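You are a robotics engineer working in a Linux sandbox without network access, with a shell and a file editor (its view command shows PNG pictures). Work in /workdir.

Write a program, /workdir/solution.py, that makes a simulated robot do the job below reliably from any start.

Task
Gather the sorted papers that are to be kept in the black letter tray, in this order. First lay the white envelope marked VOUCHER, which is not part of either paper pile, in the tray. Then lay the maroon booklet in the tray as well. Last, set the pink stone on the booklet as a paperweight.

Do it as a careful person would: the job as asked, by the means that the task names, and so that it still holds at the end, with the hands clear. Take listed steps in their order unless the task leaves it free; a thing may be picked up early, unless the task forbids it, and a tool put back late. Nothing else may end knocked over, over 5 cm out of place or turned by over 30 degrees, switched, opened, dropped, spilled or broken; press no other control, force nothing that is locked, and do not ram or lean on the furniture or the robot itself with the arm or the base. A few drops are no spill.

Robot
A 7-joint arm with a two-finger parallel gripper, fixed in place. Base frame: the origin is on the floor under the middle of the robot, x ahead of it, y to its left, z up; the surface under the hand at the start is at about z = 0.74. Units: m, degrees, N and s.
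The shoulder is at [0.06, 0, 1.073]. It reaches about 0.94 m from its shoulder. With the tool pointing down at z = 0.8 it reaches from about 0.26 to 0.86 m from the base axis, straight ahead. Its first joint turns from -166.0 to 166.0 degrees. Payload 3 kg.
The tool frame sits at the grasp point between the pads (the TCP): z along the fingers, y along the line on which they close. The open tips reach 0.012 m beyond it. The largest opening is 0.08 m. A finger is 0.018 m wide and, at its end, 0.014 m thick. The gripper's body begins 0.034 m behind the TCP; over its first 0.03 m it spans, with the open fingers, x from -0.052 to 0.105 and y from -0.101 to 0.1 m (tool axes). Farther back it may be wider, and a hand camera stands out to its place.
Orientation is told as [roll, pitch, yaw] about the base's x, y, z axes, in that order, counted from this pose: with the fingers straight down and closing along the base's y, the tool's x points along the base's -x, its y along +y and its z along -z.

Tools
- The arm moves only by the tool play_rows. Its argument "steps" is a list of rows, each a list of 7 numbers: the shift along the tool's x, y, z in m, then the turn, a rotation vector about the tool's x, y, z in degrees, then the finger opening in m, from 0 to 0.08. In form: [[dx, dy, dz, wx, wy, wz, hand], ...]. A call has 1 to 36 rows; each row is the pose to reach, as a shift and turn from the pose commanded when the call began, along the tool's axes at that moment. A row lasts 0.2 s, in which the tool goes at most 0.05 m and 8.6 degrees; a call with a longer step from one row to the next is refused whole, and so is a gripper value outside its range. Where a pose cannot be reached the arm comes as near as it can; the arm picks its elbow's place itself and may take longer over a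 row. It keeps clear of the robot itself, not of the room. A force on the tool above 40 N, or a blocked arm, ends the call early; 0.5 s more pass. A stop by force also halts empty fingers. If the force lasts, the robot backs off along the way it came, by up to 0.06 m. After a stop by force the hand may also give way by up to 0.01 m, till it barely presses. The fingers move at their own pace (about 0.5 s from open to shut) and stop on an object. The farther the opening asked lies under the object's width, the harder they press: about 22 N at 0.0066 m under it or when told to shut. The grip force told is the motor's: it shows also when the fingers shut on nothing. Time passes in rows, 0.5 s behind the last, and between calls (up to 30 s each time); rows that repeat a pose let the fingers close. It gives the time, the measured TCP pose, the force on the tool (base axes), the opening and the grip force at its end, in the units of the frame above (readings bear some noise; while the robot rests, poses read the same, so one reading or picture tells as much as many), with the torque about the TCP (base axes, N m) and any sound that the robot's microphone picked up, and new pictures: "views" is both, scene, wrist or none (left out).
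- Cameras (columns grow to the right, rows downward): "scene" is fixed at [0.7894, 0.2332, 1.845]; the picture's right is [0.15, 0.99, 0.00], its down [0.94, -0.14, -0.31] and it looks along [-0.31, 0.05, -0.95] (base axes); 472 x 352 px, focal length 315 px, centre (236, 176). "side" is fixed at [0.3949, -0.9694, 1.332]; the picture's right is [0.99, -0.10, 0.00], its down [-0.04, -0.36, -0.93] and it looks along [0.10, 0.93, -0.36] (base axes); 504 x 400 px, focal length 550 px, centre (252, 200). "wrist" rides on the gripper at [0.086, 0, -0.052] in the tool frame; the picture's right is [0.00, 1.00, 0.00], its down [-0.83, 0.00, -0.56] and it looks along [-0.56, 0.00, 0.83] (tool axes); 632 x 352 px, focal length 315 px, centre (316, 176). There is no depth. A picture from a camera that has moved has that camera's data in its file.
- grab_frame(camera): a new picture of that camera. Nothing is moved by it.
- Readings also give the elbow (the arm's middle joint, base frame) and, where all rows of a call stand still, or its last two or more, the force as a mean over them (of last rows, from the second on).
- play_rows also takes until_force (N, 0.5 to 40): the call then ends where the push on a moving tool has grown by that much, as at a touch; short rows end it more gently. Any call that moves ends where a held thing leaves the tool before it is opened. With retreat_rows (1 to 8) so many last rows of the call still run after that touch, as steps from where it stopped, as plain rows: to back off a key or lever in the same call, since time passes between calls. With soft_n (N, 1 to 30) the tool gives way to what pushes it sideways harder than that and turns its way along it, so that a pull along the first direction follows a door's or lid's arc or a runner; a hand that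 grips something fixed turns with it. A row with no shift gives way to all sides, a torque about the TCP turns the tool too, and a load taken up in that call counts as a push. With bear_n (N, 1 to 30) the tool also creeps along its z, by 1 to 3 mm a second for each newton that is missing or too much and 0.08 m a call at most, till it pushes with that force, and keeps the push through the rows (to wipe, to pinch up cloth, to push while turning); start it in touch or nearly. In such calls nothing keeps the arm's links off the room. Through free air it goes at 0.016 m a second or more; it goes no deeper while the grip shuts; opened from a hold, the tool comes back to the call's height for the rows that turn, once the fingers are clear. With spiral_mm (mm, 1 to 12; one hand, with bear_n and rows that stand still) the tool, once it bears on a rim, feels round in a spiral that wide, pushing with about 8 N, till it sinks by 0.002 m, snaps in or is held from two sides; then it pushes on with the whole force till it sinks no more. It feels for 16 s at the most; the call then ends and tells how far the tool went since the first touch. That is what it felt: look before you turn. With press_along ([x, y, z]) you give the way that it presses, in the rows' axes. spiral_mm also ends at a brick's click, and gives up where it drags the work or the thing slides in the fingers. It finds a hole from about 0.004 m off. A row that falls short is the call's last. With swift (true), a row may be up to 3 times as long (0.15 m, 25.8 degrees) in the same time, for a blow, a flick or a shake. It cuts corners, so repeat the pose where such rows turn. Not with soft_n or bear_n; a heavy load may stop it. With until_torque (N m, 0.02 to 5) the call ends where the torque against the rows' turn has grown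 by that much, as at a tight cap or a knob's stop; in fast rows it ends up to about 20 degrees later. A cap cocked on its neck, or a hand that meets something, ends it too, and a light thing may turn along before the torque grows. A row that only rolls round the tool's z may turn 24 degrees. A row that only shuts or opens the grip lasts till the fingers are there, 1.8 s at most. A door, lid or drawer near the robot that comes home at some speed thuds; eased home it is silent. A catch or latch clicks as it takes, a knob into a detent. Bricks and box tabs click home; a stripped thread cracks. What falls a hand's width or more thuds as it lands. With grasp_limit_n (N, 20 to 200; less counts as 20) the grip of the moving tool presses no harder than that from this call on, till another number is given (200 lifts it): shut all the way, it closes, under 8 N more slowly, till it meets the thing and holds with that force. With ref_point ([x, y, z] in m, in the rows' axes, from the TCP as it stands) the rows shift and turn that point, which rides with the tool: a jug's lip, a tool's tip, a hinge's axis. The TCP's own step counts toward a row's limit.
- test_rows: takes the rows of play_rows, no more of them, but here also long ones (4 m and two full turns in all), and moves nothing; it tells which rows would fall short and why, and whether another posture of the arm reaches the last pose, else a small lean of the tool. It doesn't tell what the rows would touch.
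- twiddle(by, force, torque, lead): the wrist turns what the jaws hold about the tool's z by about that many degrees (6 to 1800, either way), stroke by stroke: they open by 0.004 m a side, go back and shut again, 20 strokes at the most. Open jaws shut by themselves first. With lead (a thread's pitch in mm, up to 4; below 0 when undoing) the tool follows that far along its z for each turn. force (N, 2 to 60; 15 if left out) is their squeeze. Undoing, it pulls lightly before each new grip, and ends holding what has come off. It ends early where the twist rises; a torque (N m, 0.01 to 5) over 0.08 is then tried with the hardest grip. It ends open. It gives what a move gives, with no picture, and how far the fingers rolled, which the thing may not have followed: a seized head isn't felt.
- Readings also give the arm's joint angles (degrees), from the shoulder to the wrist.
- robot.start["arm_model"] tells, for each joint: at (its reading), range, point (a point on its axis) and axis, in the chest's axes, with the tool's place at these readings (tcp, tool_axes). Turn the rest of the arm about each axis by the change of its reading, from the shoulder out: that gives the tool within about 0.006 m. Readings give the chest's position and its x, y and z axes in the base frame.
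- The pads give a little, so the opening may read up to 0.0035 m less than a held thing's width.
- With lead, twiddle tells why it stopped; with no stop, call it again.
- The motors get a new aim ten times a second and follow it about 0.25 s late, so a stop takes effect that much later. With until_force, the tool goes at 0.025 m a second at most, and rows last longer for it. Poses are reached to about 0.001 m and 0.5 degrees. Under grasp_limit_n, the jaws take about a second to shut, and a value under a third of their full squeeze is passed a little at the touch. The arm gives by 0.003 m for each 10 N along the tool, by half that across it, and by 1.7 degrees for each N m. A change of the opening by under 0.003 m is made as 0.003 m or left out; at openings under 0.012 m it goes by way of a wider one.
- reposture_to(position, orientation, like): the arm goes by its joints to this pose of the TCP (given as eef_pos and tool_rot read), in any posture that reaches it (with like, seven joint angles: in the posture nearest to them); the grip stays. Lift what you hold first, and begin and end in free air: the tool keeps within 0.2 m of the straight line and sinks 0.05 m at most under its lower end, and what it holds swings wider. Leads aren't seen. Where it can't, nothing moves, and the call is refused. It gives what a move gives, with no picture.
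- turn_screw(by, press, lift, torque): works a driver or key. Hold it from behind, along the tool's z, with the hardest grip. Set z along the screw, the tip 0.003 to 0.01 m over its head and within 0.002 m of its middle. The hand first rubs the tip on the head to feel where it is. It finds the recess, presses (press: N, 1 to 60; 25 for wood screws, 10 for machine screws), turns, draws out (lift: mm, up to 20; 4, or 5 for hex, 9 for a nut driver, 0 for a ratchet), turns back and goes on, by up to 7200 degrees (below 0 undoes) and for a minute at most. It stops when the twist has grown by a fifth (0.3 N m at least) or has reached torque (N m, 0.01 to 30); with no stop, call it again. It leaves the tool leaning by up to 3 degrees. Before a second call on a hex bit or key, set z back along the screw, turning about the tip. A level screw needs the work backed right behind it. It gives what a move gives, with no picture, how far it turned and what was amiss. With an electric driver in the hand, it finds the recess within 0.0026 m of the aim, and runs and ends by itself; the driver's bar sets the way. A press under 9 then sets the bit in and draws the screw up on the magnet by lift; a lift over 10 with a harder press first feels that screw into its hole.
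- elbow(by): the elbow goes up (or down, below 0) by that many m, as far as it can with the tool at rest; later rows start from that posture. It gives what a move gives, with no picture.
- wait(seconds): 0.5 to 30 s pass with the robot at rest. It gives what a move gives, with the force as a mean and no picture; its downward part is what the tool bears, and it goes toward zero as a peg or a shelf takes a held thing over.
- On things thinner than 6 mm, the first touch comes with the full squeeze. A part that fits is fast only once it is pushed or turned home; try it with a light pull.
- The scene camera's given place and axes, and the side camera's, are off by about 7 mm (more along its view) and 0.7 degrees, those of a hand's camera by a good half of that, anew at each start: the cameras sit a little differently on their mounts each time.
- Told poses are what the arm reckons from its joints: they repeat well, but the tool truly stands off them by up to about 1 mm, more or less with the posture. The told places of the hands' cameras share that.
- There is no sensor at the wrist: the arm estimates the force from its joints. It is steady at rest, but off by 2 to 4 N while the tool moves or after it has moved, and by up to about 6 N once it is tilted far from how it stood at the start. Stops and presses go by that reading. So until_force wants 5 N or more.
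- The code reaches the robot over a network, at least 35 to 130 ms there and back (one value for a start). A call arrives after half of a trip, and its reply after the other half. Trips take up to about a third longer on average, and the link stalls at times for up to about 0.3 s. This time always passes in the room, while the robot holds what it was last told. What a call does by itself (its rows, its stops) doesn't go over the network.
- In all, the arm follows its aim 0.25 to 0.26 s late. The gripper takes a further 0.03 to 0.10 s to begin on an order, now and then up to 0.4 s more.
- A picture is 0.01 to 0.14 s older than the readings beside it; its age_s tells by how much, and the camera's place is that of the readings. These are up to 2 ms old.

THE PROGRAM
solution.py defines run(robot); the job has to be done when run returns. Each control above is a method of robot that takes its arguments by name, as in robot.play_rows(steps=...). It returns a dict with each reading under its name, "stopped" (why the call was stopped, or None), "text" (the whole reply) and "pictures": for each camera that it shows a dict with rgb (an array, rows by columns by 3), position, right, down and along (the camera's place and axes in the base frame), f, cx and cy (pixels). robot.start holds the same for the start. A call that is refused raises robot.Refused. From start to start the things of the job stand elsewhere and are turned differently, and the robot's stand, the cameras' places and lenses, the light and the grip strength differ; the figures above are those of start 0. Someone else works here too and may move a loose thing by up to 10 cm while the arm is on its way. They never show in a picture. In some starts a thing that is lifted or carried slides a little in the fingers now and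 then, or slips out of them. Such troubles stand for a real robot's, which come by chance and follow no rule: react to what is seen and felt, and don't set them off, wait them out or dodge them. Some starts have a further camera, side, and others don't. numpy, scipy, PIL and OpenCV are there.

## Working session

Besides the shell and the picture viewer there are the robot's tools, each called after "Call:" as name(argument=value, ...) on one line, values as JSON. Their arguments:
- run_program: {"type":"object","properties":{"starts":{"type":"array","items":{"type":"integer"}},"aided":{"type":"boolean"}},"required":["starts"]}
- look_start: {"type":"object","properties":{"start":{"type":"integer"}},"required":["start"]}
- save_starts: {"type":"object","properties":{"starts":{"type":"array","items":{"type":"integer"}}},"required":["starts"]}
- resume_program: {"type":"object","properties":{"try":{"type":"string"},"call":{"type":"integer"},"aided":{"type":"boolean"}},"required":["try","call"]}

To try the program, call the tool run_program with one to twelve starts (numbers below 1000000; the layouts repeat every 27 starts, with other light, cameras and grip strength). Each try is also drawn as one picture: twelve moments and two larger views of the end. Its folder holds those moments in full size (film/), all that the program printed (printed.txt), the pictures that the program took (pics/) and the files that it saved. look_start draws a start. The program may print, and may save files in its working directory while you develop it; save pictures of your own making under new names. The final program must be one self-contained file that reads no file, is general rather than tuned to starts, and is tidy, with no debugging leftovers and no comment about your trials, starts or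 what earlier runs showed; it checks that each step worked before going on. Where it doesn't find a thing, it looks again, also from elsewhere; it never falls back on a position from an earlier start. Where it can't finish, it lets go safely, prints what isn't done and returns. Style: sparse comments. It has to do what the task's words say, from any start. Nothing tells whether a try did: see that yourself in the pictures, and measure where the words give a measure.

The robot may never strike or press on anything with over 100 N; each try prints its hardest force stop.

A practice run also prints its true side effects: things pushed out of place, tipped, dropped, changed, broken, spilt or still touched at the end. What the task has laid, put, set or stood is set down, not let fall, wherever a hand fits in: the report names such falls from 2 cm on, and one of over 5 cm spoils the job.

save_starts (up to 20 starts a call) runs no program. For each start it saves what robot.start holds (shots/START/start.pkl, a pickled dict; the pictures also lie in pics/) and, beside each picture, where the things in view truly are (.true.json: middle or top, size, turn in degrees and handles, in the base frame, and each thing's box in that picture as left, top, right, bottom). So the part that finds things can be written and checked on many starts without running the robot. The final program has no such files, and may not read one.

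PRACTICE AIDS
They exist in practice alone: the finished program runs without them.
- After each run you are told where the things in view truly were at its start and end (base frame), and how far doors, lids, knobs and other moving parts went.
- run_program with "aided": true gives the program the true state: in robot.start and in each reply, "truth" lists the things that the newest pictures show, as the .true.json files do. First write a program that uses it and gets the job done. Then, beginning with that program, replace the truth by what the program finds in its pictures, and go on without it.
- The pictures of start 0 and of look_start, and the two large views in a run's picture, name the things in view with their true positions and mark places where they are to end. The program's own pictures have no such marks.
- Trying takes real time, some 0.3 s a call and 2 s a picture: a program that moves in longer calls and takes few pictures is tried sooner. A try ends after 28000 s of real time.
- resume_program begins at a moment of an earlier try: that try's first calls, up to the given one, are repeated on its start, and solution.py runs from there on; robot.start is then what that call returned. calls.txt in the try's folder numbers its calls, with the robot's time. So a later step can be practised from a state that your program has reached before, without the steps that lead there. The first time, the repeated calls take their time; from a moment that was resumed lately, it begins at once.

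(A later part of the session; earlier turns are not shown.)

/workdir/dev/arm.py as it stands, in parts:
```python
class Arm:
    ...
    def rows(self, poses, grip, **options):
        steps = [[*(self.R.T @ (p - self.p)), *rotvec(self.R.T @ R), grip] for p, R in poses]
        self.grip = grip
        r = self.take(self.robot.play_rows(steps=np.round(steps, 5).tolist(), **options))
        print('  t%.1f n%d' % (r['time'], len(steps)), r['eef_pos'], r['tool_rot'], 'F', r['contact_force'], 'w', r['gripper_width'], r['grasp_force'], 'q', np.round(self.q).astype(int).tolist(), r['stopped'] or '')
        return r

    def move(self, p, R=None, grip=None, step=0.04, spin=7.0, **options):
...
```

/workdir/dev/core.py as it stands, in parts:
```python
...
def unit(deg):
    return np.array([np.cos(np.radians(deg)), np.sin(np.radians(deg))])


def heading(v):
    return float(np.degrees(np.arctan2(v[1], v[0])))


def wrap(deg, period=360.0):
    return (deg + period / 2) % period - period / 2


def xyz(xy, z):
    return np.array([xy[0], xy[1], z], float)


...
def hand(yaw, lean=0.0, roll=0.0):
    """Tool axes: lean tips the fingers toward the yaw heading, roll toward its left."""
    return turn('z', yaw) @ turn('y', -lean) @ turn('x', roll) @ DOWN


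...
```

View /workdir/dev/m1.png

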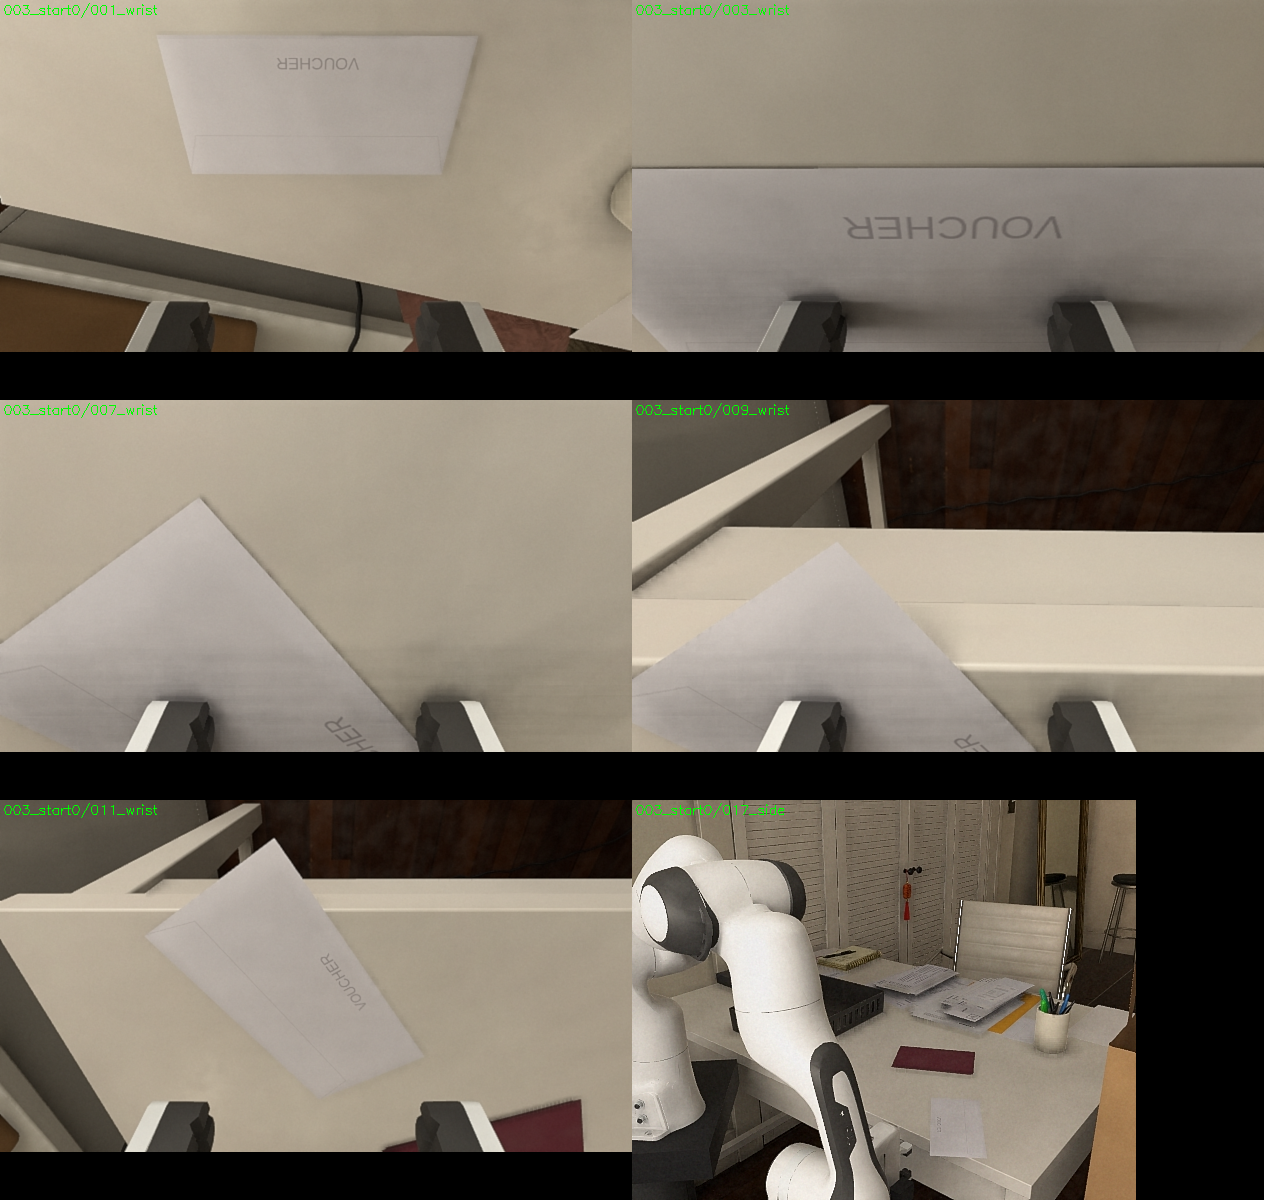

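```bash
cd /workdir; cat > dev/t1.py <<'E'


def run(robot):
    arm = Arm(robot)
    T = {}
    def upd(r):
        for t in r.get('truth', []):
            if 'centre' in t:
                T[t['name']] = t
    def show(n, r):
        upd(r)
        t = T[n]; c = np.array(t['centre'])
        print('>>', n[:4], 'rel', np.round(arm.R.T @ (c - arm.p), 4), 'yaw', t['yaw'], 'hand', r['tool_rot'], 'F', r['contact_force'], 'tq', np.round(arm.R.T @ r['torque'], 2), 'z', arm.p[2])
    upd(robot.start)
    st = T['rose quartz stone']; yaw = st['yaw'] - 5
    u, v = unit(yaw), unit(yaw + 90)
    for name, off in (('voucher envelope', 90), ('maroon booklet', 0)):
      for F in (6, 16):
        c = np.array(T[name]['centre'][:2]); a = T[name]['yaw'] + off
        hy = heading(c) + wrap(a - heading(c), 180)
        arm.move(xyz(c, 0.80), hand(hy), 0.08)
        arm.move(xyz(c, 0.765), hand(hy))
        r = arm.move(xyz(c, 0.745), hand(hy), step=0.005, until_force=6)
        r = arm.rows([(arm.p, arm.R)] * 6, 0.08, bear_n=F, views='wrist'); show(name, r)
        r = arm.move(arm.p, hand(hy + 30), spin=3, bear_n=F, views='wrist'); show(name, r)
        r = arm.move(arm.p - xyz(v * 0.05, 0), hand(hy), spin=3, bear_n=F, views='wrist'); show(name, r)
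        r = arm.move(arm.p + xyz(v * 0.05, 0), hand(hy), step=0.01, bear_n=F, views='wrist'); show(name, r)
        r = arm.move(arm.p + [0, 0, 0.06], views='wrist'); show(name, r)
E
sed -i "s/^        print('  t%.1f/        if VERBOSE: print('  t%.1f/" dev/arm.py; echo "VERBOSE = False" > dev/q.py;  echo "VERBOSE = True" > dev/v.py; cat dev/core.py dev/q.py dev/arm.py dev/t1.py > solution.py
```

```text
(no output)
```

Call:
run_program(starts=[0], aided=true)

```text
start 0: the program ran to its end; ended at 57 s after 32 calls; force stops 0; side effects: none; picture: runs/004_start0/film.png
truly, at the start (base frame, m): voucher envelope middle [0.741, -0.017, 0.741], turned -117.0 degrees; letter tray top [0.332, 0.426, 0.744], turned -42.0 degrees; maroon booklet middle [0.624, 0.16, 0.742], turned -107.0 degrees; rose quartz stone middle [0.277, 0.782, 0.803], turned -40.0 degrees; letter tray middle [0.332, 0.426, 0.773], turned -42.0 degrees
truly, at the end (base frame, m): voucher envelope middle [0.749, -0.025, 0.741], turned -133.0 degrees; letter tray top [0.332, 0.426, 0.744], turned -42.0 degrees; maroon booklet middle [0.628, 0.164, 0.742], turned -134.0 degrees; rose quartz stone middle [0.277, 0.782, 0.803], turned -40.0 degrees; green highlighter cap middle [0.888, 0.189, 0.847], turned -118.0 degrees; black pen middle [0.9, 0.188, 0.803], turned -145.0 degrees; teal marker cap middle [0.901, 0.226, 0.857], turned -119.0 degrees; black pen middle [0.914, 0.185, 0.8], turned -164.0 degrees; speckled pen cup middle [0.916, 0.197, 0.79], turned -45.0 degrees; black pen middle [0.927, 0.2, 0.8], turned -171.0 degrees; blue pen middle [0.926, 0.188, 0.801], turned -163.0 degrees; small return envelope middle [0.896, 0.302, 0.74], turned 49.0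 degrees; stapled course notes middle [0.78, 0.455, 0.745], turned -43.0 degrees; bank notice envelope middle [0.813, 0.448, 0.76], turned -136.0 degrees; stapled loan statement middle [0.778, 0.474, 0.745], turned -47.0 degrees; lab results envelope middle [0.832, 0.464, 0.748], turned 43.0 degrees
>> vouc rel [-0.0003 -0.0005  0.0127] yaw -117.0 hand [0.0, -0.2, -27.0] F [-0.1, -1.4, 5.6] tq [-0.16  0.15 -0.09] z 0.7537
>> vouc rel [-0.0004 -0.0019  0.0125] yaw -113.0 hand [0.0, -0.2, 2.6] F [0.9, -0.5, 6.6] tq [-0.16  0.05  0.14] z 0.7535
>> vouc rel [-0.0078  0.0186  0.0126] yaw -120.0 hand [0.0, 0.2, -26.3] F [3.4, 0.8, 5.0] tq [-0.08  0.25 -0.19] z 0.7536
>> vouc rel [-0.0035 -0.0021  0.0126] yaw -120.0 hand [0.0, 0.2, -27.5] F [-0.9, -3.8, 5.2] tq [-0.06  0.04  0.03] z 0.7536
>> vouc rel [-0.0039 -0.0032  0.0704] yaw -120.0 hand [0.0, 0.2, -27.4] F [-0.1, -0.6, -2.2] tq [-0.03  0.03  0.02] z 0.8114
>> vouc rel [-0.0012  0.      0.0126] yaw -120.0 hand [0.1, -0.3, -30.2] F [-3.7, 0.8, 15.8] tq [0.14 0.22 0.05] z 0.7536
>> vouc rel [-0.0011 -0.0015  0.0125] yaw -118.0 hand [0.1, 0.0, -0.7] F [0.1, 0.4, 14.9] tq [-0.04  0.15  0.45] z 0.7535
>> vouc rel [-0.004   0.0073  0.0125] yaw -131.0 hand [0.0, -0.5, -28.0] F [6.1, 2.7, 16.3] tq [ 0.11  0.26 -0.5 ] z 0.7535
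>> vouc rel [-0.0038  0.0012  0.0125] yaw -133.0 hand [0.0, 0.2, -31.1] F [-5.6, -5.5, 14.6] tq [-0.15 -0.03 -0.08] z 0.7535
>> vouc rel [-0.0066  0.0004  0.0634] yaw -133.0 hand [-0.2, 0.6, -31.0] F [0.1, -1.7, -1.5] tq [-0.21  0.13  0.05] z 0.8045
>> maro rel [-0.     -0.0001  0.014 ] yaw -107.0 hand [0.1, -0.1, 73.0] F [-2.2, -1.4, 7.1] tq [-0.04  0.08 -0.13] z 0.756
>> maro rel [0.0039 0.0026 0.0141] yaw -104.0 hand [0.0, 0.0, 102.8] F [0.9, -1.0, 5.6] tq [-0.12 -0.19  0.03] z 0.7561
>> maro rel [-0.0072 -0.0046  0.0141] yaw -122.0 hand [0.1, 0.1, 73.0] F [1.2, -0.4, 4.2] tq [-0.06 -0.2  -0.01] z 0.7561
>> maro rel [-0.0071 -0.0038  0.014 ] yaw -122.0 hand [0.1, 0.1, 72.9] F [-2.5, -4.7, 7.4] tq [ 0.11 -0.16 -0.  ] z 0.756
>> maro rel [-0.0066 -0.0049  0.0711] yaw -122.0 hand [0.1, 0.1, 73.0] F [0.1, -1.4, -0.7] tq [-0.05 -0.09 -0.  ] z 0.8131
>> maro rel [0.0004 0.0006 0.0142] yaw -122.0 hand [0.0, 0.0, 58.1] F [-3.9, -3.8, 17.2] tq [-0.31 -0.2  -0.08] z 0.7562
>> maro rel [0.0045 0.0031 0.0142] yaw -109.0 hand [0.0, -0.2, 87.4] F [-0.7, 1.9, 16.4] tq [-0.36 -0.07  0.43] z 0.7562
>> maro rel [0.0013 0.0021 0.014 ] yaw -133.0 hand [0.0, -0.2, 58.7] F [5.9, 2.5, 14.8] tq [-0.55  0.09 -0.16] z 0.756
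>> maro rel [0.0008 0.0024 0.0142] yaw -134.0 hand [0.0, 0.3, 57.7] F [-3.7, -5.8, 16.5] tq [-0.04 -0.18 -0.04] z 0.7562
>> maro rel [0.0015 0.0017 0.0662] yaw -134.0 hand [-0.3, 0.2, 57.7] F [-0.1, -1.2, -1.8] tq [-0.1  -0.14  0.09] z 0.8082
```

```bash
cd /workdir; cat > dev/t1.py <<'E'


def run(robot):
    arm = Arm(robot)
    T = {}
    def upd(r):
        for t in r.get('truth', []):
            if 'centre' in t:
                T[t['name']] = t
    def show(n, r, tag=''):
        upd(r)
        t = T[n]; c = np.array(t['centre'])
        print('>>', tag, n[:4], 'rel', np.round(arm.R.T @ (c - arm.p), 4), 'yaw', t['yaw'], t['tilt'], 'hand', r['tool_rot'], 'F', r['contact_force'], 'z', arm.p[2], r['stopped'] or '')
    upd(robot.start)
    st = T['rose quartz stone']; yaw = st['yaw'] - 5
    u, v = unit(yaw), unit(yaw + 90)
    def land(c, hy, w, F):
        arm.move(xyz(c, 0.80), hand(hy), w)
        arm.move(xyz(c, 0.765), hand(hy))
        r = arm.move(xyz(c, 0.745), hand(hy), step=0.005, until_force=6)
        return arm.rows([(arm.p, arm.R)] * 4, w, bear_n=F, views='wrist')
    for name, off, hl, hw in (('voucher envelope', 90, 0.095, 0.049), ('maroon booklet', 0, 0.09, 0.054)):
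        F = 7
        c = np.array(T[name]['centre'][:2]); a = T[name]['yaw'] + off
        hy = heading(c) + wrap(a - heading(c), 180)
        sgn = 1 if name[0] == 'v' else -1
        n = unit(hy) * sgn
        r = land(c - n * (hw + 0.02), hy, 0.08, F); show(name, r, 'fence')
        r = arm.move(arm.p + xyz(n * 0.04, 0), step=0.008, bear_n=F, views='wrist'); show(name, r, 'push')
        r = arm.move(arm.p + xyz(n * 0.04, 0), hand(hy + 25), step=0.008, spin=3, bear_n=F, views='wrist'); show(name, r, 'arc')
        r = arm.move(arm.p + [0, 0, 0.06], views='wrist'); show(name, r, 'up')
        F = 14
        c = np.array(T[name]['centre'][:2]); a = T[name]['yaw'] + off + 90
        hy = heading(c) + wrap(a - heading(c) - 30, 180) + 30
        e = unit(hy) * (1 if unit(hy) @ c < 0 else -1)
        r = land(c + e * (hl - 0.016), hy, 0.06, F); show(name, r, 'end')
        r = arm.move(arm.p, hand(hy - 30), spin=3, bear_n=F, views='wrist'); show(name, r, 'pure')
        r = arm.move(arm.p - xyz(v * 0.04, 0), hand(hy), spin=3, bear_n=F, views='wrist'); show(name, r, 'comb')
        r = arm.move(arm.p + [0, 0, 0.06], views='wrist'); show(name, r, 'up')
        c = np.array(T[name]['centre'][:2]); a = T[name]['yaw'] + off
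        hy = heading(c) + wrap(a - heading(c), 180)
        r = land(c, hy, 0.08, F); show(name, r, 'mid')
        p0 = arm.p
        poses = [(p0 + xyz(0.015 * (unit(k * 40) - unit(0)), 0), hand(hy + k * 30 / 27)) for k in range(1, 28)]
        r = arm.rows(poses, 0.08, bear_n=F, views='wrist'); show(name, r, 'scrub')
        r = arm.move(arm.p + [0, 0, 0.06], views='wrist'); show(name, r, 'up')
E
cat dev/core.py dev/q.py dev/arm.py dev/t1.py > solution.py
```

```text
(no output)
```

Call:
run_program(starts=[0], aided=true)

```text
start 0: the program ran to its end; ended at 75 s after 40 calls; force stops 3, the hardest at 40 N; side effects: none; picture: runs/005_start0/film.png
truly, at the start (base frame, m): voucher envelope middle [0.741, -0.017, 0.741], turned -117.0 degrees; letter tray top [0.332, 0.426, 0.744], turned -42.0 degrees; maroon booklet middle [0.624, 0.16, 0.742], turned -107.0 degrees; rose quartz stone middle [0.277, 0.782, 0.803], turned -40.0 degrees; letter tray middle [0.332, 0.426, 0.773], turned -42.0 degrees
truly, at the end (base frame, m): voucher envelope middle [0.699, -0.093, 0.741], turned -74.0 degrees; letter tray top [0.332, 0.426, 0.744], turned -42.0 degrees; maroon booklet middle [0.589, 0.093, 0.742], turned -59.0 degrees; rose quartz stone middle [0.277, 0.782, 0.803], turned -40.0 degrees; green highlighter cap middle [0.888, 0.189, 0.847], turned -118.0 degrees; black pen middle [0.9, 0.188, 0.803], turned -145.0 degrees; black pen middle [0.914, 0.185, 0.8], turned -164.0 degrees; teal marker cap middle [0.901, 0.226, 0.857], turned -119.0 degrees; speckled pen cup middle [0.916, 0.197, 0.79], turned -45.0 degrees; blue pen middle [0.926, 0.188, 0.801], turned -163.0 degrees; black pen middle [0.927, 0.2, 0.8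], turned -171.0 degrees; small return envelope middle [0.896, 0.302, 0.74], turned 49.0 degrees; stapled course notes middle [0.78, 0.455, 0.745], turned -43.0 degrees; bank notice envelope middle [0.813, 0.448, 0.76], turned -136.0 degrees; letter tray middle [0.332, 0.426, 0.773], turned -42.0 degrees; stapled loan statement middle [0.778, 0.474, 0.745], turned -47.0 degrees
are from after the stop); the commanded pose is now the measured one
>> arc vouc rel [-0.0604 -0.0046  0.0109] yaw -117.0 0 hand [0.0, 0.1, -25.3] F [0.8, -0.7, -1.1] z 0.752 stopped in row 2: the force on the tool passed its limit at 40 N (the readings are from after the stop); the commanded pose is now the measured one
>> up vouc rel [-0.0611 -0.0041  0.0711] yaw -117.0 0 hand [0.0, 0.0, -25.3] F [0.9, -0.6, -1.9] z 0.8121 
>> end vouc rel [-0.0792 -0.0002  0.0126] yaw -117.0 0 hand [0.0, -0.1, 63.0] F [-2.5, -1.5, 13.2] z 0.7535 
>> pure vouc rel [-0.0831  0.0236  0.0126] yaw -130.0 0 hand [0.0, -0.2, 33.5] F [-1.8, -2.7, 14.7] z 0.7533 
>> comb vouc rel [-0.0832  0.0212  0.0124] yaw -103.0 0 hand [0.0, 0.2, 61.9] F [5.4, 4.2, 14.9] z 0.7537 
>> up vouc rel [-0.0848  0.0179  0.0625] yaw -103.0 0 hand [0.2, 0.4, 62.5] F [0.2, -1.3, -1.9] z 0.804 
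>> mid vouc rel [0.0008 0.001  0.0125] yaw -104.0 0 hand [0.0, -0.2, -13.2] F [-4.5, -1.2, 15.1] z 0.7535 
>> scrub vouc rel [-0.0033  0.0017  0.0126] yaw -82.0 0 hand [0.0, -0.1, 16.9] F [-2.0, -6.8, 11.0] z 0.7536 
>> up vouc rel [-0.0038 -0.0017  0.0649] yaw -82.0 0 hand [0.1, 0.1, 17.1] F [1.1, -0.5, -1.9] z 0.8059 
>> fence maro rel [0.0742 0.0001 0.0101] yaw -107.0 0 hand [0.1, 0.0, 73.0] F [-2.8, -3.9, 7.4] z 0.7521 
>> push maro rel [0.0633 0.0006 0.0096] yaw -107.0 0 hand [0.1, -0.5, 73.1] F [1.9, 4.9, 4.4] z 0.7522 
>> arc maro rel [0.0655 0.0063 0.0103] yaw -97.0 0 hand [0.2, -0.2, 85.1] F [-0.4, -1.3, -1.5] z 0.7525 stopped in row 6: the force on the tool passed its limit at 40 N (the readings are from after the stop); the commanded pose is now the measured one
>> up maro rel [0.0664 0.0056 0.07  ] yaw -97.0 0 hand [0.2, -0.2, 85.2] F [1.4, -1.0, -1.8] z 0.8122 
>> end maro rel [-0.0737  0.0001  0.0138] yaw -97.0 0 hand [0.0, 0.1, -7.0] F [-4.1, -2.7, 12.5] z 0.7559 
>> pure maro rel [-0.0716  0.01    0.0142] yaw -118.0 0 hand [0.0, -0.1, -36.4] F [2.7, -2.2, 13.8] z 0.7561 
>> comb maro rel [-0.071   0.0106  0.0144] yaw -90.0 0 hand [0.0, -0.2, -7.7] F [4.0, 1.8, 10.0] z 0.7562 
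>> up maro rel [-0.0721  0.0114  0.0676] yaw -90.0 0 hand [0.0, 0.1, -7.5] F [1.2, -1.6, -1.5] z 0.8097 
>> mid maro rel [ 0.0001 -0.0006  0.0141] yaw -90.0 0 hand [0.0, -0.1, 89.7] F [-1.5, -1.7, 13.7] z 0.7561 
>> scrub maro rel [-0.     -0.0002  0.014 ] yaw -60.0 0 hand [0.0, 0.1, 119.9] F [-0.7, -5.5, 12.0] z 0.756 
>> up maro rel [ 0.0013 -0.0013  0.0681] yaw -59.0 0 hand [0.0, 0.0, 120.0] F [0.5, -0.4, -1.7] z 0.8101
```

```bash
cd /workdir; cat > dev/t1.py <<'E'


def run(robot):
    arm = Arm(robot)
    T = {}
    def upd(r):
        for t in r.get('truth', []):
            if 'centre' in t:
                T[t['name']] = t
    def show(n, r, tag=''):
        y0 = T[n]['yaw']
        upd(r)
        t = T[n]; c = np.array(t['centre'])
        print('>>', tag, n[:4], 'rel', np.round(arm.R.T @ (c - arm.p), 3)[:2], 'dyaw', wrap(t['yaw'] - y0), 'F', r['contact_force'][2], (r['stopped'] or '')[:70])
    upd(robot.start)
    def land(c, hy, w, F):
        arm.move(xyz(c, 0.765), hand(hy), w)
        r = arm.move(xyz(c, 0.745), hand(hy), step=0.005, until_force=6)
        return arm.rows([(arm.p, arm.R)] * 4, w, bear_n=F)
    arm.move(np.array([0.7, 0, 0.85]))
    for name, off, hl, hw in (('voucher envelope', 90, 0.095, 0.049), ('maroon booklet', 0, 0.09, 0.054)):
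      sg = 1
      for F, amp, per, n, axis in ((14, 0.015, 6, 24, 0), (14, 0.015, 6, 24, 0), (22, 0.015, 6, 24, 0), (22, 0.015, 6, 24, 0), (8, 0.015, 6, 24, 0), (8, 0.015, 6, 24, 0), (14, 0.02, 4, 16, 0), (14, 0.02, 4, 16, 0), (14, 0.015, 6, 24, 1), (14, 0.015, 6, 24, 1))[:10 if name[0] == 'v' else 2]:
        c = np.array(T[name]['centre'][:2]); a = T[name]['yaw'] + off
        hy = heading(c) + wrap(a - heading(c), 180)
        arm.move(xyz(c, 0.80), hand(hy))
        r = land(c, hy, 0.08, F)
        p0 = arm.p
        poses = [(p0 + xyz(amp * np.sin(2 * np.pi * k / per) * unit(90 * axis + hy + sg * k * 45 / n), 0), hand(hy + sg * k * 45 / n)) for k in range(1, n + 1)]
        r = arm.rows(poses, 0.08, bear_n=F)
        r = arm.move(arm.p + [0, 0, 0.05], views='wrist'); show(name, r, str((sg, F, amp, per, n, axis)))
        sg = -sg
E
cat dev/core.py dev/q.py dev/arm.py dev/t1.py > solution.py; head -3 runs/005_start0/printed.txt | cut -c1-300
```

```text
>> fence vouc rel [-0.0685 -0.0005  0.0114] yaw -117.0 0 hand [0.0, -0.1, -27.0] F [-3.4, -0.7, 7.6] z 0.7523 
>> push vouc rel [-0.0615 -0.002   0.0112] yaw -117.0 0 hand [0.0, 0.0, -26.9] F [-0.1, -1.1, 0.9] z 0.7522 stopped in row 3: the force on the tool passed its limit at 40 N (the readings are from after the stop); the commanded pose is now the measured one
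>> arc vouc rel [-0.0604 -0.0046  0.0109] yaw -117.0 0 hand [0.0, 0.1, -25.3] F [0.8, -0.7, -1.1] z 0.752 stopped in row 2: the force on the tool passed its limit at 40 N (the readings are from after the stop); the commanded pose is now the measured one
```

Call:
run_program(starts=[0], aided=true)

```text
start 0: the program crashed; ended at 126 s after 72 calls; force stops 3, the hardest at 40 N; side effects: none; picture: runs/006_start0/film.png
truly, at the start (base frame, m): voucher envelope middle [0.741, -0.017, 0.741], turned -117.0 degrees; letter tray top [0.332, 0.426, 0.744], turned -42.0 degrees; maroon booklet middle [0.624, 0.16, 0.742], turned -107.0 degrees; rose quartz stone middle [0.277, 0.782, 0.803], turned -40.0 degrees; letter tray middle [0.332, 0.426, 0.773], turned -42.0 degrees
truly, at the end (base frame, m): voucher envelope middle [0.808, -0.02, 0.741], turned -152.0 degrees; letter tray top [0.332, 0.426, 0.744], turned -42.0 degrees; maroon booklet middle [0.627, 0.159, 0.742], turned -67.0 degrees; rose quartz stone middle [0.277, 0.782, 0.803], turned -40.0 degrees; green highlighter cap middle [0.888, 0.189, 0.847], turned -118.0 degrees; black pen middle [0.9, 0.188, 0.803], turned -145.0 degrees; speckled pen cup middle [0.916, 0.197, 0.79], turned -45.0 degrees; black pen middle [0.914, 0.185, 0.8], turned -164.0 degrees; teal marker cap middle [0.901, 0.226, 0.857], turned -119.0 degrees; black pen middle [0.927, 0.2, 0.8], turned -171.0 degrees; blue pen middle [0.926, 0.188, 0.801], turned -163.0 degrees; small return envelope middle [0.896, 0.302, 0.74], turned 49.0 degrees; stapled course notes middle [0.78, 0.455, 0.745], turned -43.0 degrees; bank notice envelope middle [0.813, 0.448, 0.76], turned -136.0 degrees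; stapled loan statement middle [0.778, 0.474, 0.745], turned -47.0 degrees; lab results envelope middle [0.832, 0.464, 0.748], turned 43.0 degrees
>> (1, 14, 0.015, 6, 24, 0) vouc rel [-0.006 -0.003] dyaw 27.0 F -1.2 
>> (-1, 14, 0.015, 6, 24, 0) vouc rel [-0.005  0.005] dyaw -27.0 F -0.5 
>> (1, 22, 0.015, 6, 24, 0) vouc rel [-0.  0.] dyaw 0.0 F -3.0 
>> (-1, 22, 0.015, 6, 24, 0) vouc rel [-0.001  0.001] dyaw -9.0 F -0.7 
>> (1, 8, 0.015, 6, 24, 0) vouc rel [-0.008 -0.002] dyaw 20.0 F -1.4 
>> (-1, 8, 0.015, 6, 24, 0) vouc rel [-0.006  0.006] dyaw -22.0 F -1.6 
>> (1, 14, 0.02, 4, 16, 0) vouc rel [-0.003 -0.001] dyaw 5.0 F -1.2 
>> (-1, 14, 0.02, 4, 16, 0) vouc rel [-0.005  0.007] dyaw -25.0 F -1.9 
>> (1, 14, 0.015, 6, 24, 1) vouc rel [-0.012  0.001] dyaw 19.0 F -1.7 
>> (-1, 14, 0.015, 6, 24, 1) vouc rel [0.002 0.006] dyaw -23.0 F -2.1 
>> (1, 14, 0.015, 6, 24, 0) maro rel [ 0.002 -0.003] dyaw 40.0 F -1.5 
Traceback (most recent call last):
  File "solution.py", line 143, in run
    r = arm.rows(poses, 0.08, bear_n=F)
  File "solution.py", line 98, in rows
    r = self.take(self.robot.play_rows(steps=np.round(steps, 5).tolist(), **options))
                  ~~~~~~~~~~~~~~~~~~~~^^^^^^^^^^^^^^^^^^^^^^^^^^^^^^^^^^^^^^^^^^^^^^
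Refused: row 1 steps farther than a row can; nothing moved
```

```bash
cd /workdir; cat > dev/t1.py <<'E'


def run(robot):
    arm = Arm(robot)
    T = {}
    def upd(r):
        for t in r.get('truth', []):
            if 'centre' in t:
                T[t['name']] = t
    def show(n, r, tag=''):
        y0 = T[n]['yaw']
        upd(r)
        t = T[n]; c = np.array(t['centre'])
        print('>>', tag, n[:4], 'rel', np.round(arm.R.T @ (c - arm.p), 3)[:2], 'dyaw', wrap(t['yaw'] - y0), c[:2])
    upd(robot.start)
    def land(c, hy, w, F):
        arm.move(xyz(c, 0.765), hand(hy), w)
        r = arm.move(xyz(c, 0.745), hand(hy), step=0.005, until_force=6)
        return arm.rows([(arm.p, arm.R)] * 4, w, bear_n=F)
    arm.move(np.array([0.7, 0, 0.85]))
    name, hl = 'voucher envelope', 0.095
    for F, sg, along, side, n in ((12, 1, 0, 0, 12), (12, -1, 0, 0, 12), (12, 1, 0.05, 0, 12), (12, -1, -0.05, 0, 12), (12, 1, 0, 0.05, 12), (12, -1, 0, -0.05, 12), (8, 1, 0, 0, 12), (8, -1, 0, 0, 12), (12, 1, 0, 0, 6), (12, -1, 0, 0, 6),(12, 1, 0, 0, 30), (12, -1, 0, 0, 30)):
        c = np.array(T[name]['centre'][:2]); a = T[name]['yaw']
        hy = -90 + wrap(a + 90, 180)
        e = -unit(hy)
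        arm.move(xyz(c + e * 0.079, 0.80), hand(hy + 180))
        r = land(c + e * 0.079, hy + 180, 0.06, F)
        z = arm.p[2]
        poses = [(xyz(c + (along * e + side * unit(hy - 90)) * k / n - 0.079 * unit(hy + sg * k * 40 / n), z), hand(hy + 180 + sg * k * 40 / n)) for k in range(1, n + 1)]
        r = arm.rows(poses, 0.06, bear_n=F)
        print((r['stopped'] or '')[:70], r['contact_force'], end=' ')
        r = arm.move(arm.p + [0, 0, 0.05], views='wrist'); show(name, r, str((F, sg, along, side, n)))
E
cat dev/core.py dev/q.py dev/arm.py dev/t1.py > solution.py
```

```text
(no output)
```

Call:
run_program(starts=[0], aided=true)

```text
start 0: the program ran to its end; ended at 117 s after 73 calls; force stops 0; side effects: none; picture: runs/007_start0/film.png
truly, at the start (base frame, m): voucher envelope middle [0.741, -0.017, 0.741], turned -117.0 degrees; letter tray top [0.332, 0.426, 0.744], turned -42.0 degrees; maroon booklet middle [0.624, 0.16, 0.742], turned -107.0 degrees; rose quartz stone middle [0.277, 0.782, 0.803], turned -40.0 degrees; letter tray middle [0.332, 0.426, 0.773], turned -42.0 degrees
truly, at the end (base frame, m): voucher envelope middle [0.642, -0.101, 0.741], turned -145.0 degrees; letter tray top [0.332, 0.426, 0.744], turned -42.0 degrees; maroon booklet middle [0.623, 0.16, 0.742], turned -107.0 degrees; rose quartz stone middle [0.277, 0.782, 0.803], turned -40.0 degrees; green highlighter cap middle [0.888, 0.189, 0.847], turned -118.0 degrees; black pen middle [0.9, 0.188, 0.803], turned -145.0 degrees; black pen middle [0.914, 0.185, 0.8], turned -164.0 degrees; speckled pen cup middle [0.916, 0.197, 0.79], turned -45.0 degrees; blue pen middle [0.926, 0.188, 0.801], turned -163.0 degrees; black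 pen middle [0.927, 0.2, 0.8], turned -171.0 degrees; brown paper bag middle [0.888, -0.35, 0.885]; teal marker cap middle [0.901, 0.226, 0.857], turned -119.0 degrees; small return envelope middle [0.896, 0.302, 0.74], turned 49.0 degrees
 [5.1, 1.5, 13.2] >> (12, 1, 0, 0, 12) vouc rel [0.084 0.032] dyaw 13.0 [ 0.71  -0.029]
 [-2.0, 3.0, 10.0] >> (12, -1, 0, 0, 12) vouc rel [ 0.073 -0.017] dyaw -18.0 [ 0.724 -0.039]
 [4.6, -3.2, 10.5] >> (12, 1, 0.05, 0, 12) vouc rel [0.09  0.034] dyaw 13.0 [ 0.717 -0.012]
 [0.9, 5.2, 12.6] >> (12, -1, -0.05, 0, 12) vouc rel [ 0.062 -0.012] dyaw -20.0 [ 0.721 -0.061]
 [5.6, -1.6, 12.6] >> (12, 1, 0, 0.05, 12) vouc rel [0.084 0.014] dyaw 25.0 [ 0.667 -0.034]
 [-4.0, 2.2, 12.5] >> (12, -1, 0, -0.05, 12) vouc rel [0.079 0.   ] dyaw -28.0 [ 0.715 -0.046]
 [5.3, 0.3, 7.9] >> (8, 1, 0, 0, 12) vouc rel [0.087 0.036] dyaw 10.0 [ 0.678 -0.052]
 [0.5, 2.7, 8.3] >> (8, -1, 0, 0, 12) vouc rel [ 0.075 -0.018] dyaw -15.0 [ 0.687 -0.068]
 [7.0, -0.7, 12.7] >> (12, 1, 0, 0, 6) vouc rel [0.085 0.031] dyaw 14.0 [ 0.655 -0.071]
 [-2.0, 1.9, 13.2] >> (12, -1, 0, 0, 6) vouc rel [ 0.075 -0.019] dyaw -14.0 [ 0.663 -0.088]
 [6.0, 0.3, 11.9] >> (12, 1, 0, 0, 30) vouc rel [0.084 0.028] dyaw 15.0 [ 0.634 -0.089]
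 [-1.1, 1.8, 10.8] >> (12, -1, 0, 0, 30) vouc rel [ 0.074 -0.014] dyaw -23.0 [ 0.642 -0.101]
```

```bash
cd /workdir; cat > dev/a_head.py <<'E'
"""Lay the voucher envelope and the maroon booklet in the letter tray, then the stone on top.

Both papers are wider than the jaws, so each is slid part way over the desk's front edge,
taken by its faces with a level hand, and let down into the tray along the lower finger.
"""
from collections import namedtuple

import cv2
import numpy as np
from scipy import ndimage, optimize
from scipy.spatial.transform import Rotation

Paper = namedtuple('Paper', 'name length width thick overhang')
ENVELOPE = Paper('envelope', 0.190, 0.098, 0.002, 0.034)
BOOKLET = Paper('booklet', 0.180, 0.108, 0.004, 0.037)
TRAY_LENGTH, TRAY_WIDTH, TRAY_HEIGHT, TRAY_FLOOR = 0.345, 0.255, 0.065, 0.004
DESK_Z = 0.74
TIP = 0.012
OPEN = 0.08
DOWN = np.diag([-1.0, 1.0, -1.0])


class GiveUp(Exception):
    pass


def unit(deg):
    a = np.radians(deg)
    return np.stack([np.cos(a), np.sin(a)], -1)


def heading(v):
    return np.degrees(np.arctan2(v[1], v[0]))


def wrap(deg, period=360.0):
    return (deg + period / 2) % period - period / 2


def norm(v):
    return np.linalg.norm(v, axis=-1)


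def lift(xy, z):
    xy = np.asarray(xy, float)
    return np.concatenate([xy, np.broadcast_to(z, xy.shape[:-1])[..., None]], -1)


def pose(xy, z, yaw, roll=0.0, pitch=0.0):
    return np.array([xy[0], xy[1], z, roll, pitch, yaw], float)


def axes_of(p):
    return Rotation.from_euler('xyz', p[3:], degrees=True).as_matrix() @ DOWN


def corners(centre, angle, length, width):
    signs = np.array([[1, 1], [-1, 1], [-1, -1], [1, -1]]) / 2
    along, across = unit(angle)[..., None, :], unit(angle + 90)[..., None, :]
    return np.asarray(centre)[..., None, :] + signs[:, :1] * length * along + signs[:, 1:] * width * across


def gap(a, b):
    """Separation of rectangles given by their corners; below zero they overlap."""
    a, b = np.broadcast_arrays(a, b)
    sides = np.concatenate([np.diff(a[..., :3, :], axis=-2), np.diff(b[..., :3, :], axis=-2)], -2)
    sides = np.swapaxes(sides / norm(sides)[..., None], -1, -2)
    pa, pb = a @ sides, b @ sides
    return np.maximum(pa.min(-2) - pb.max(-2), pb.min(-2) - pa.max(-2)).max(-1)


class Desk:
    """Coordinates on the desk: u runs along the front edge to the right, v inward from it."""

    def __init__(self, yaw, origin, end):
        self.yaw, self.origin, self.end = yaw, np.asarray(origin), end
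        self.axes = unit(np.array([yaw, yaw + 90]))

    def at(self, uv):
        return self.origin + np.asarray(uv) @ self.axes

    def uv(self, xy):
        return (np.asarray(xy) - self.origin) @ self.axes.T

    def inset(self, xy):
        uv = self.uv(xy)
        return np.minimum(uv[..., 1], self.end - uv[..., 0])
E
cat > dev/b_arm.py <<'E'


class Arm:
    """Moves between poses [x, y, z, roll, pitch, yaw] in straight lines."""

    def __init__(self, robot):
        self.robot = robot
        model = robot.start['arm_model']
        self.shoulder = (np.array(robot.start['chest position']) + model['point'][0])[:2]
        self.grip = OPEN
        self.pose = np.r_[robot.start['eef_pos'], robot.start['tool_rot']]
        self.read(robot.start, self.pose)

    def read(self, reply, aim):
        told = np.array(reply['tool_rot'], float)
        told = aim[3:] + wrap(told - aim[3:])
        reset = reply['stopped'] and 'measured one' in reply['stopped']
        self.pose = np.r_[reply['eef_pos'], told if reset or np.abs(told - aim[3:]).max() > 1.5 else aim[3:]]
        self.width = reply['gripper_width']
        self.force = np.array(reply['contact_force'])
        self.stopped = reply['stopped']
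        self.reply = reply

    def play(self, poses, grip=None, **options):
        """Runs through the poses; false if it was stopped or fell short."""
        self.grip = self.grip if grip is None else grip
        parts = np.array_split(np.array(poses), -(-len(poses) // 36))
        for part in parts:
            axes = axes_of(self.pose)
            steps = [[*((p[:3] - self.pose[:3]) @ axes),
                      *Rotation.from_matrix(axes.T @ axes_of(p)).as_rotvec(degrees=True), self.grip] for p in part]
            self.read(self.robot.play_rows(steps=np.round(steps, 5).tolist(), **options), part[-1])
            if self.stopped or norm(self.pose[:3] - part[-1][:3]) > 0.015:
                return False
        return True

    def line(self, start, goal, step=0.04, spin=7.0):
        change = goal - start
        count = int(np.ceil(max(norm(change[:3]) / step, np.abs(change[3:]).sum() / spin, 1)))
        return [start + change * k / count for k in range(1, count + 1)]

    def move(self, *goals, grip=None, step=0.04, spin=7.0, **options):
        poses = [self.pose]
        for goal in goals:
            poses += self.line(poses[-1], goal, step, spin)
        poses = np.array(poses[1:])
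        turned = np.cumsum(np.abs(np.diff(poses[:, 3:], axis=0, prepend=self.pose[None, 3:])).sum(1))
        return all(self.play(poses[turned // 160 == k], grip, **options) for k in np.unique(turned // 160))

    def raised(self, z):
        return np.r_[self.pose[:2], z, self.pose[3:]]

    def yaw_room(self, xy, yaw):
        """Degrees left to the wrist's stops."""
        twist = yaw - heading((np.asarray(xy) - self.shoulder).T)
        return np.minimum(twist + 105, 195 - twist)

    def reach(self, xy):
        return norm(np.asarray(xy) - self.shoulder)
E
cat > dev/t1.py <<'E'


def run(robot):
    arm = Arm(robot)
    T = {}
    def upd(r):
        for t in r.get('truth', []):
            if 'centre' in t:
                T[t['name']] = t
    def show(n, tag, cam='wrist'):
        upd(robot.grab_frame(camera=cam))
        t = T[n]; c = np.array(t['centre'])
        print('>>', tag, n[:4], 'uv', np.round(desk.uv(c[:2]), 3), 'yaw', wrap(t['yaw'] - yaw), 'tilt', t['tilt'], t['foot_top_z'], 'rel', np.round((c - arm.pose[:3]) @ axes_of(arm.pose), 3), 'w', arm.width, arm.reply['grasp_force'], 'F', arm.force, np.round(arm.reply['joint angles']), (arm.stopped or '')[:80])
    upd(robot.start)
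    st = T['rose quartz stone']; yaw = st['yaw'] - 5
    u, v = unit(yaw), unit(yaw + 90)
    desk = Desk(yaw, arm.shoulder + v * ((np.array(st['centre'][:2]) - arm.shoulder) @ v - 0.46), 0.64)
    for name, off, paper in (('voucher envelope', 0, ENVELOPE), ('maroon booklet', 90, BOOKLET)):
        for k in range(6):
            c = np.array(T[name]['centre'][:2]); a = wrap(T[name]['yaw'] + off - yaw, 180)
            goal = desk.at([0.48, paper.width / 2 - paper.overhang])
            if abs(a) < 6 and abs(desk.uv(c)[1] - desk.uv(goal)[1]) < 0.003:
                break
            hy = yaw + 90 + a
            at = c + unit(hy) * (0.012 if abs(a) < 6 else 0)
            arm.move(arm.raised(0.85), pose(at, 0.85, hy), pose(at, 0.765, hy))
            arm.move(pose(at, 0.745, hy), step=0.005, until_force=6)
            arm.play([arm.pose] * 4, bear_n=14)
            z = arm.pose[2]
            if abs(a) < 6:
                arm.move(pose(goal + at - c, z, hy), step=0.012, bear_n=12)
            else:
                d = np.clip(-a * (1.5 if k < 9 and off == 0 else 1.05), -60, 60); n = int(np.ceil(abs(d) / 11)) * 6
                arm.play([pose(at + 0.015 * np.sin(np.pi * i / 3) * unit(hy + d * i / n), z, hy + d * i / n) for i in range(1, n + 1)], bear_n=14)
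            arm.move(arm.raised(0.86))
            show(name, 'stroke')
        cu, cv = desk.uv(c)
        arm.move(pose(desk.at([cu - 0.06, 0.05]), 0.94, yaw))
        show(name, 'edge')
        g = desk.at([cu, cv - paper.width / 2 + 0.015]); zg = 0.741 + paper.thick / 2
        arm.move(pose(g - 0.06 * v, 0.90, yaw, 45), pose(g - 0.06 * v, zg + 0.06, yaw, 90), pose(g - 0.06 * v, zg, yaw, 90), grip=0.04)
        arm.move(pose(g, zg, yaw, 90), step=0.01, until_force=8); show(name, 'in')
        arm.play([arm.pose] * 2, grip=0); show(name, 'shut')
        arm.move(pose(g, zg + 0.02, yaw, 90), pose(g + 0.02 * v, zg + 0.09, yaw, 45), pose(g + 0.12 * v, 0.90, yaw, 30), step=0.02, spin=5); show(name, 'up')
        tr = T['letter tray']; tc = np.array(tr['centre'][:2]); ty = yaw + 80 + wrap(tr['yaw'] - yaw - 80, 180)
        d = unit(ty + 90); th = np.radians(60); L = paper.width - 0.015
        foot = tc + d * (paper.width / 2 + 0.02)
        p1 = foot - d * L * np.cos(th); z1 = 0.744 + 0.004 + L * np.sin(th)
        arm.move(pose(p1, 0.90, ty, 30), step=0.03, spin=5); show(name, 'over'); show(name, 'over', 'scene')
        arm.move(pose(p1, z1 + 0.02, ty, 30), step=0.02)
        arm.move(pose(p1, z1, ty, 30), step=0.005, until_force=6); show(name, 'down', 'side')
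        arm.play([arm.pose] * 2, grip=0.03); arm.play([arm.pose] * 2, grip=0.08); show(name, 'open')
        p2 = foot - d * (paper.width - 0.003 + TIP * np.cos(th) - 0.04 * np.sin(th)); z2 = 0.744 + 0.006 + TIP * np.sin(th) + 0.054 * np.cos(th)
        arm.move(pose(p2, z2, ty, 30), step=0.006, until_force=8); show(name, 'low'); show(name, 'low', 'side')
        arm.move(pose(p2 - 0.018 * d, z2, ty, 30), step=0.004); show(name, 'back')
        arm.move(pose(p2 - 0.018 * d, 0.88, ty, 30), pose(tc - 0.07 * unit(yaw + 90), 0.98, yaw + 90)); show(name, 'done')
        print('tray', desk.uv(tc))
    s = np.array(st['centre'][:2])
    for back, z, lean in ((0.12, 0.98, 0), (0.06, 0.90, 15), (0.03, 0.88, 22)):
        arm.move(pose(s - back * v, z, yaw + 90, 0, -lean)); show('rose quartz stone', 'look')
E
cat dev/a_head.py dev/b_arm.py dev/t1.py > solution.py
```

```text
(no output)
```

Call:
run_program(starts=[0], aided=true)

```text
start 0: the program ran to its end; ended at 154 s after 98 calls; force stops 0; side effects: none; picture: runs/008_start0/film.png
truly, at the start (base frame, m): voucher envelope middle [0.741, -0.017, 0.741], turned -117.0 degrees; letter tray top [0.332, 0.426, 0.744], turned -42.0 degrees; maroon booklet middle [0.624, 0.16, 0.742], turned -107.0 degrees; rose quartz stone middle [0.277, 0.782, 0.803], turned -40.0 degrees; letter tray middle [0.332, 0.426, 0.773], turned -42.0 degrees
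truly, at the end (base frame, m): voucher envelope middle [0.373, 0.467, 0.745], turned -42.0 degrees; letter tray top [0.332, 0.426, 0.744], turned -42.0 degrees; maroon booklet middle [0.368, 0.464, 0.748], turned -132.0 degrees; rose quartz stone middle [0.277, 0.782, 0.803], turned -40.0 degrees; navy box lid middle [0.183, 0.772, 0.759], turned -47.0 degrees; dried starfish middle [0.169, 0.797, 0.783], turned 3.0 degrees; labelled envelope middle [0.346, 0.88, 0.741], turned -54.0 degrees; note sheet middle [0.383, 0.647, 0.74], its own corners [[0.295, 0.667, 0.74], [0.331, 0.574, 0.74], [0.471, 0.627, 0.74], [0.435, 0.721, 0.74]], 100% lying open; large white envelope middle [0.348, 0.989, 0.74], turned -46.0 degrees; black pen middle [0.42, 0.958, 0.769], turned -21.0 degrees; top pages of the notebook middle [0.463, 0.974, 0.762], turned to -0.0 degrees (shut 0.0, open 178.0); spiral notebook middle [0.468, 0.97, 0.754], turned -40.0 degrees; near louvred closet door middle [0.258, 1.078, 1.021], turned to 0.0 degrees (shut 0.0, open 75.0); red cord middle [0.403, 1.05, 0.742]; letter tray middle [0.332, 0.426, 0.773], turned -42.0 degrees; car tax envelope middle [0.641, 0.717, 0.745], turned 40.0 degrees
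truly, parts that move: button of the front black pen slides from 0 (shut) to 6 (open) mm: -0 at the start, -0 to -0 on the way, -0 at the end; button of the side black pen slides from 0 (shut) to 6 (open) mm: -0 at the start, -0 to -0 on the way, -0 at the end; near louvred closet door turns from 0 (shut) to 75 (open) degrees: 0 at the start, 0 to 0 on the way, 0 at the end; top pages of the notebook turns from 0 (shut) to 178 (open) degrees: -0 at the start, -0 to -0 on the way, -0 at the end
  0.112] w 0.0798 0.0 F [ 0.2 -2.4 -1.1] [ 22.  26. -36. 126.  26.  36. -78.] 
>> edge maro uv [0.479 0.017] yaw -91.0 tilt 0 [0.74, 0.744] rel [-0.06  -0.033  0.198] w 0.0798 0.0 F [ 0.8 -1.6 -1.9] [ 58.  14. -68. 133.  19.  43.  22.] 
>> in maro uv [0.479 0.017] yaw -91.0 tilt 0 [0.74, 0.744] rel [-0.    -0.001  0.038] w 0.0399 0.0 F [ 0.9 -0.8 -2. ] [-18.  59. -24. 115. 108. 107. -76.] 
>> shut maro uv [0.479 0.017] yaw -91.0 tilt 0 [0.74, 0.744] rel [-0.    -0.     0.038] w 0.0036 22.3 F [ 0.9 -0.8 -2. ] [-18.  59. -24. 115. 108. 107. -76.] 
>> up maro uv [0.48  0.116] yaw -93.0 tilt 60 [0.817, 0.916] rel [-0.    -0.     0.038] w 0.0036 22.4 F [ 1.1 -0.3 -2.9] [ 30.  25. -45. 124.  72.  43. -21.] 
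>> over maro uv [-0.111  0.295] yaw -89.0 tilt 60 [0.816, 0.914] rel [-0.     0.     0.039] w 0.0036 22.1 F [ 0.  -1.5 -2.8] [ 90.  15. -21. 140.  70.  -6.  42.] 
>> over maro uv [-0.111  0.295] yaw -89.0 tilt 60 [0.816, 0.914] rel [-0.     0.     0.039] w 0.0036 22.1 F [ 0.  -1.5 -2.8] [ 90.  15. -21. 140.  70.  -6.  42.] 
>> down maro uv [-0.111  0.295] yaw -89.0 tilt 60 [0.745, 0.844] rel [-0.001  0.     0.039] w 0.0036 22.1 F [-0.3  0.4 -2. ] [ 96.  30. -28. 126. 124.   1.  -7.] 
>> open maro uv [-0.11   0.299] yaw -87.0 tilt 0 [0.745, 0.75] rel [-0.002 -0.019  0.082] w 0.0801 0.1 F [-0.8 -0.6 -2.1] [ 95.  30. -27. 126. 124.   1.  -7.] 
>> low maro uv [-0.11   0.299] yaw -87.0 tilt 0 [0.745, 0.75] rel [-0.001  0.027  0.061] w 0.0801 0.1 F [ 0.5 -0.2 -2.5] [105.  36. -36. 129. 138.   8. -16.] 
>> low maro uv [-0.11   0.299] yaw -87.0 tilt 0 [0.745, 0.75] rel [-0.001  0.027  0.061] w 0.0801 0.1 F [ 0.5 -0.2 -2.5] [105.  36. -36. 129. 138.   8. -16.] 
>> back maro uv [-0.11   0.299] yaw -87.0 tilt 0 [0.745, 0.75] rel [-0.001  0.043  0.071] w 0.0801 0.1 F [ 0.7 -0.1 -1.9] [109.  35. -39. 132. 141.   9. -18.] 
>> done maro uv [-0.11   0.299] yaw -87.0 tilt 0 [0.745, 0.75] rel [-0.122  0.001  0.232] w 0.0801 0.0 F [ 0.7 -0.5 -1.2] [ 80. -12. -21. 146.  -6.  46.  19.] 
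tray [-0.10889444  0.24716086]
>> look rose uv [-0.4   0.46] yaw 5.0 tilt 0 [0.775, 0.832] rel [-0.12  -0.     0.176] w 0.0801 0.0 F [ 0.3 -2.8 -1.9] [ 89.  34. -12.  84.   8.  63.  30.] 
>> look rose uv [-0.4   0.46] yaw 5.0 tilt 0 [0.775, 0.832] rel [-0.032  0.     0.11 ] w 0.0801 0.0 F [ 0.9 -1.2 -1.8] [ 91.  44. -17.  85.   5.  40.  32.] 
>> look rose uv [-0.4   0.46] yaw 5.0 tilt 0 [0.775, 0.832] rel [ 0.    -0.     0.082] w 0.0801 0.0 F [ 0.8 -0.3 -1.5] [ 92.  49. -19.  82.   3.  33.  34.]
```

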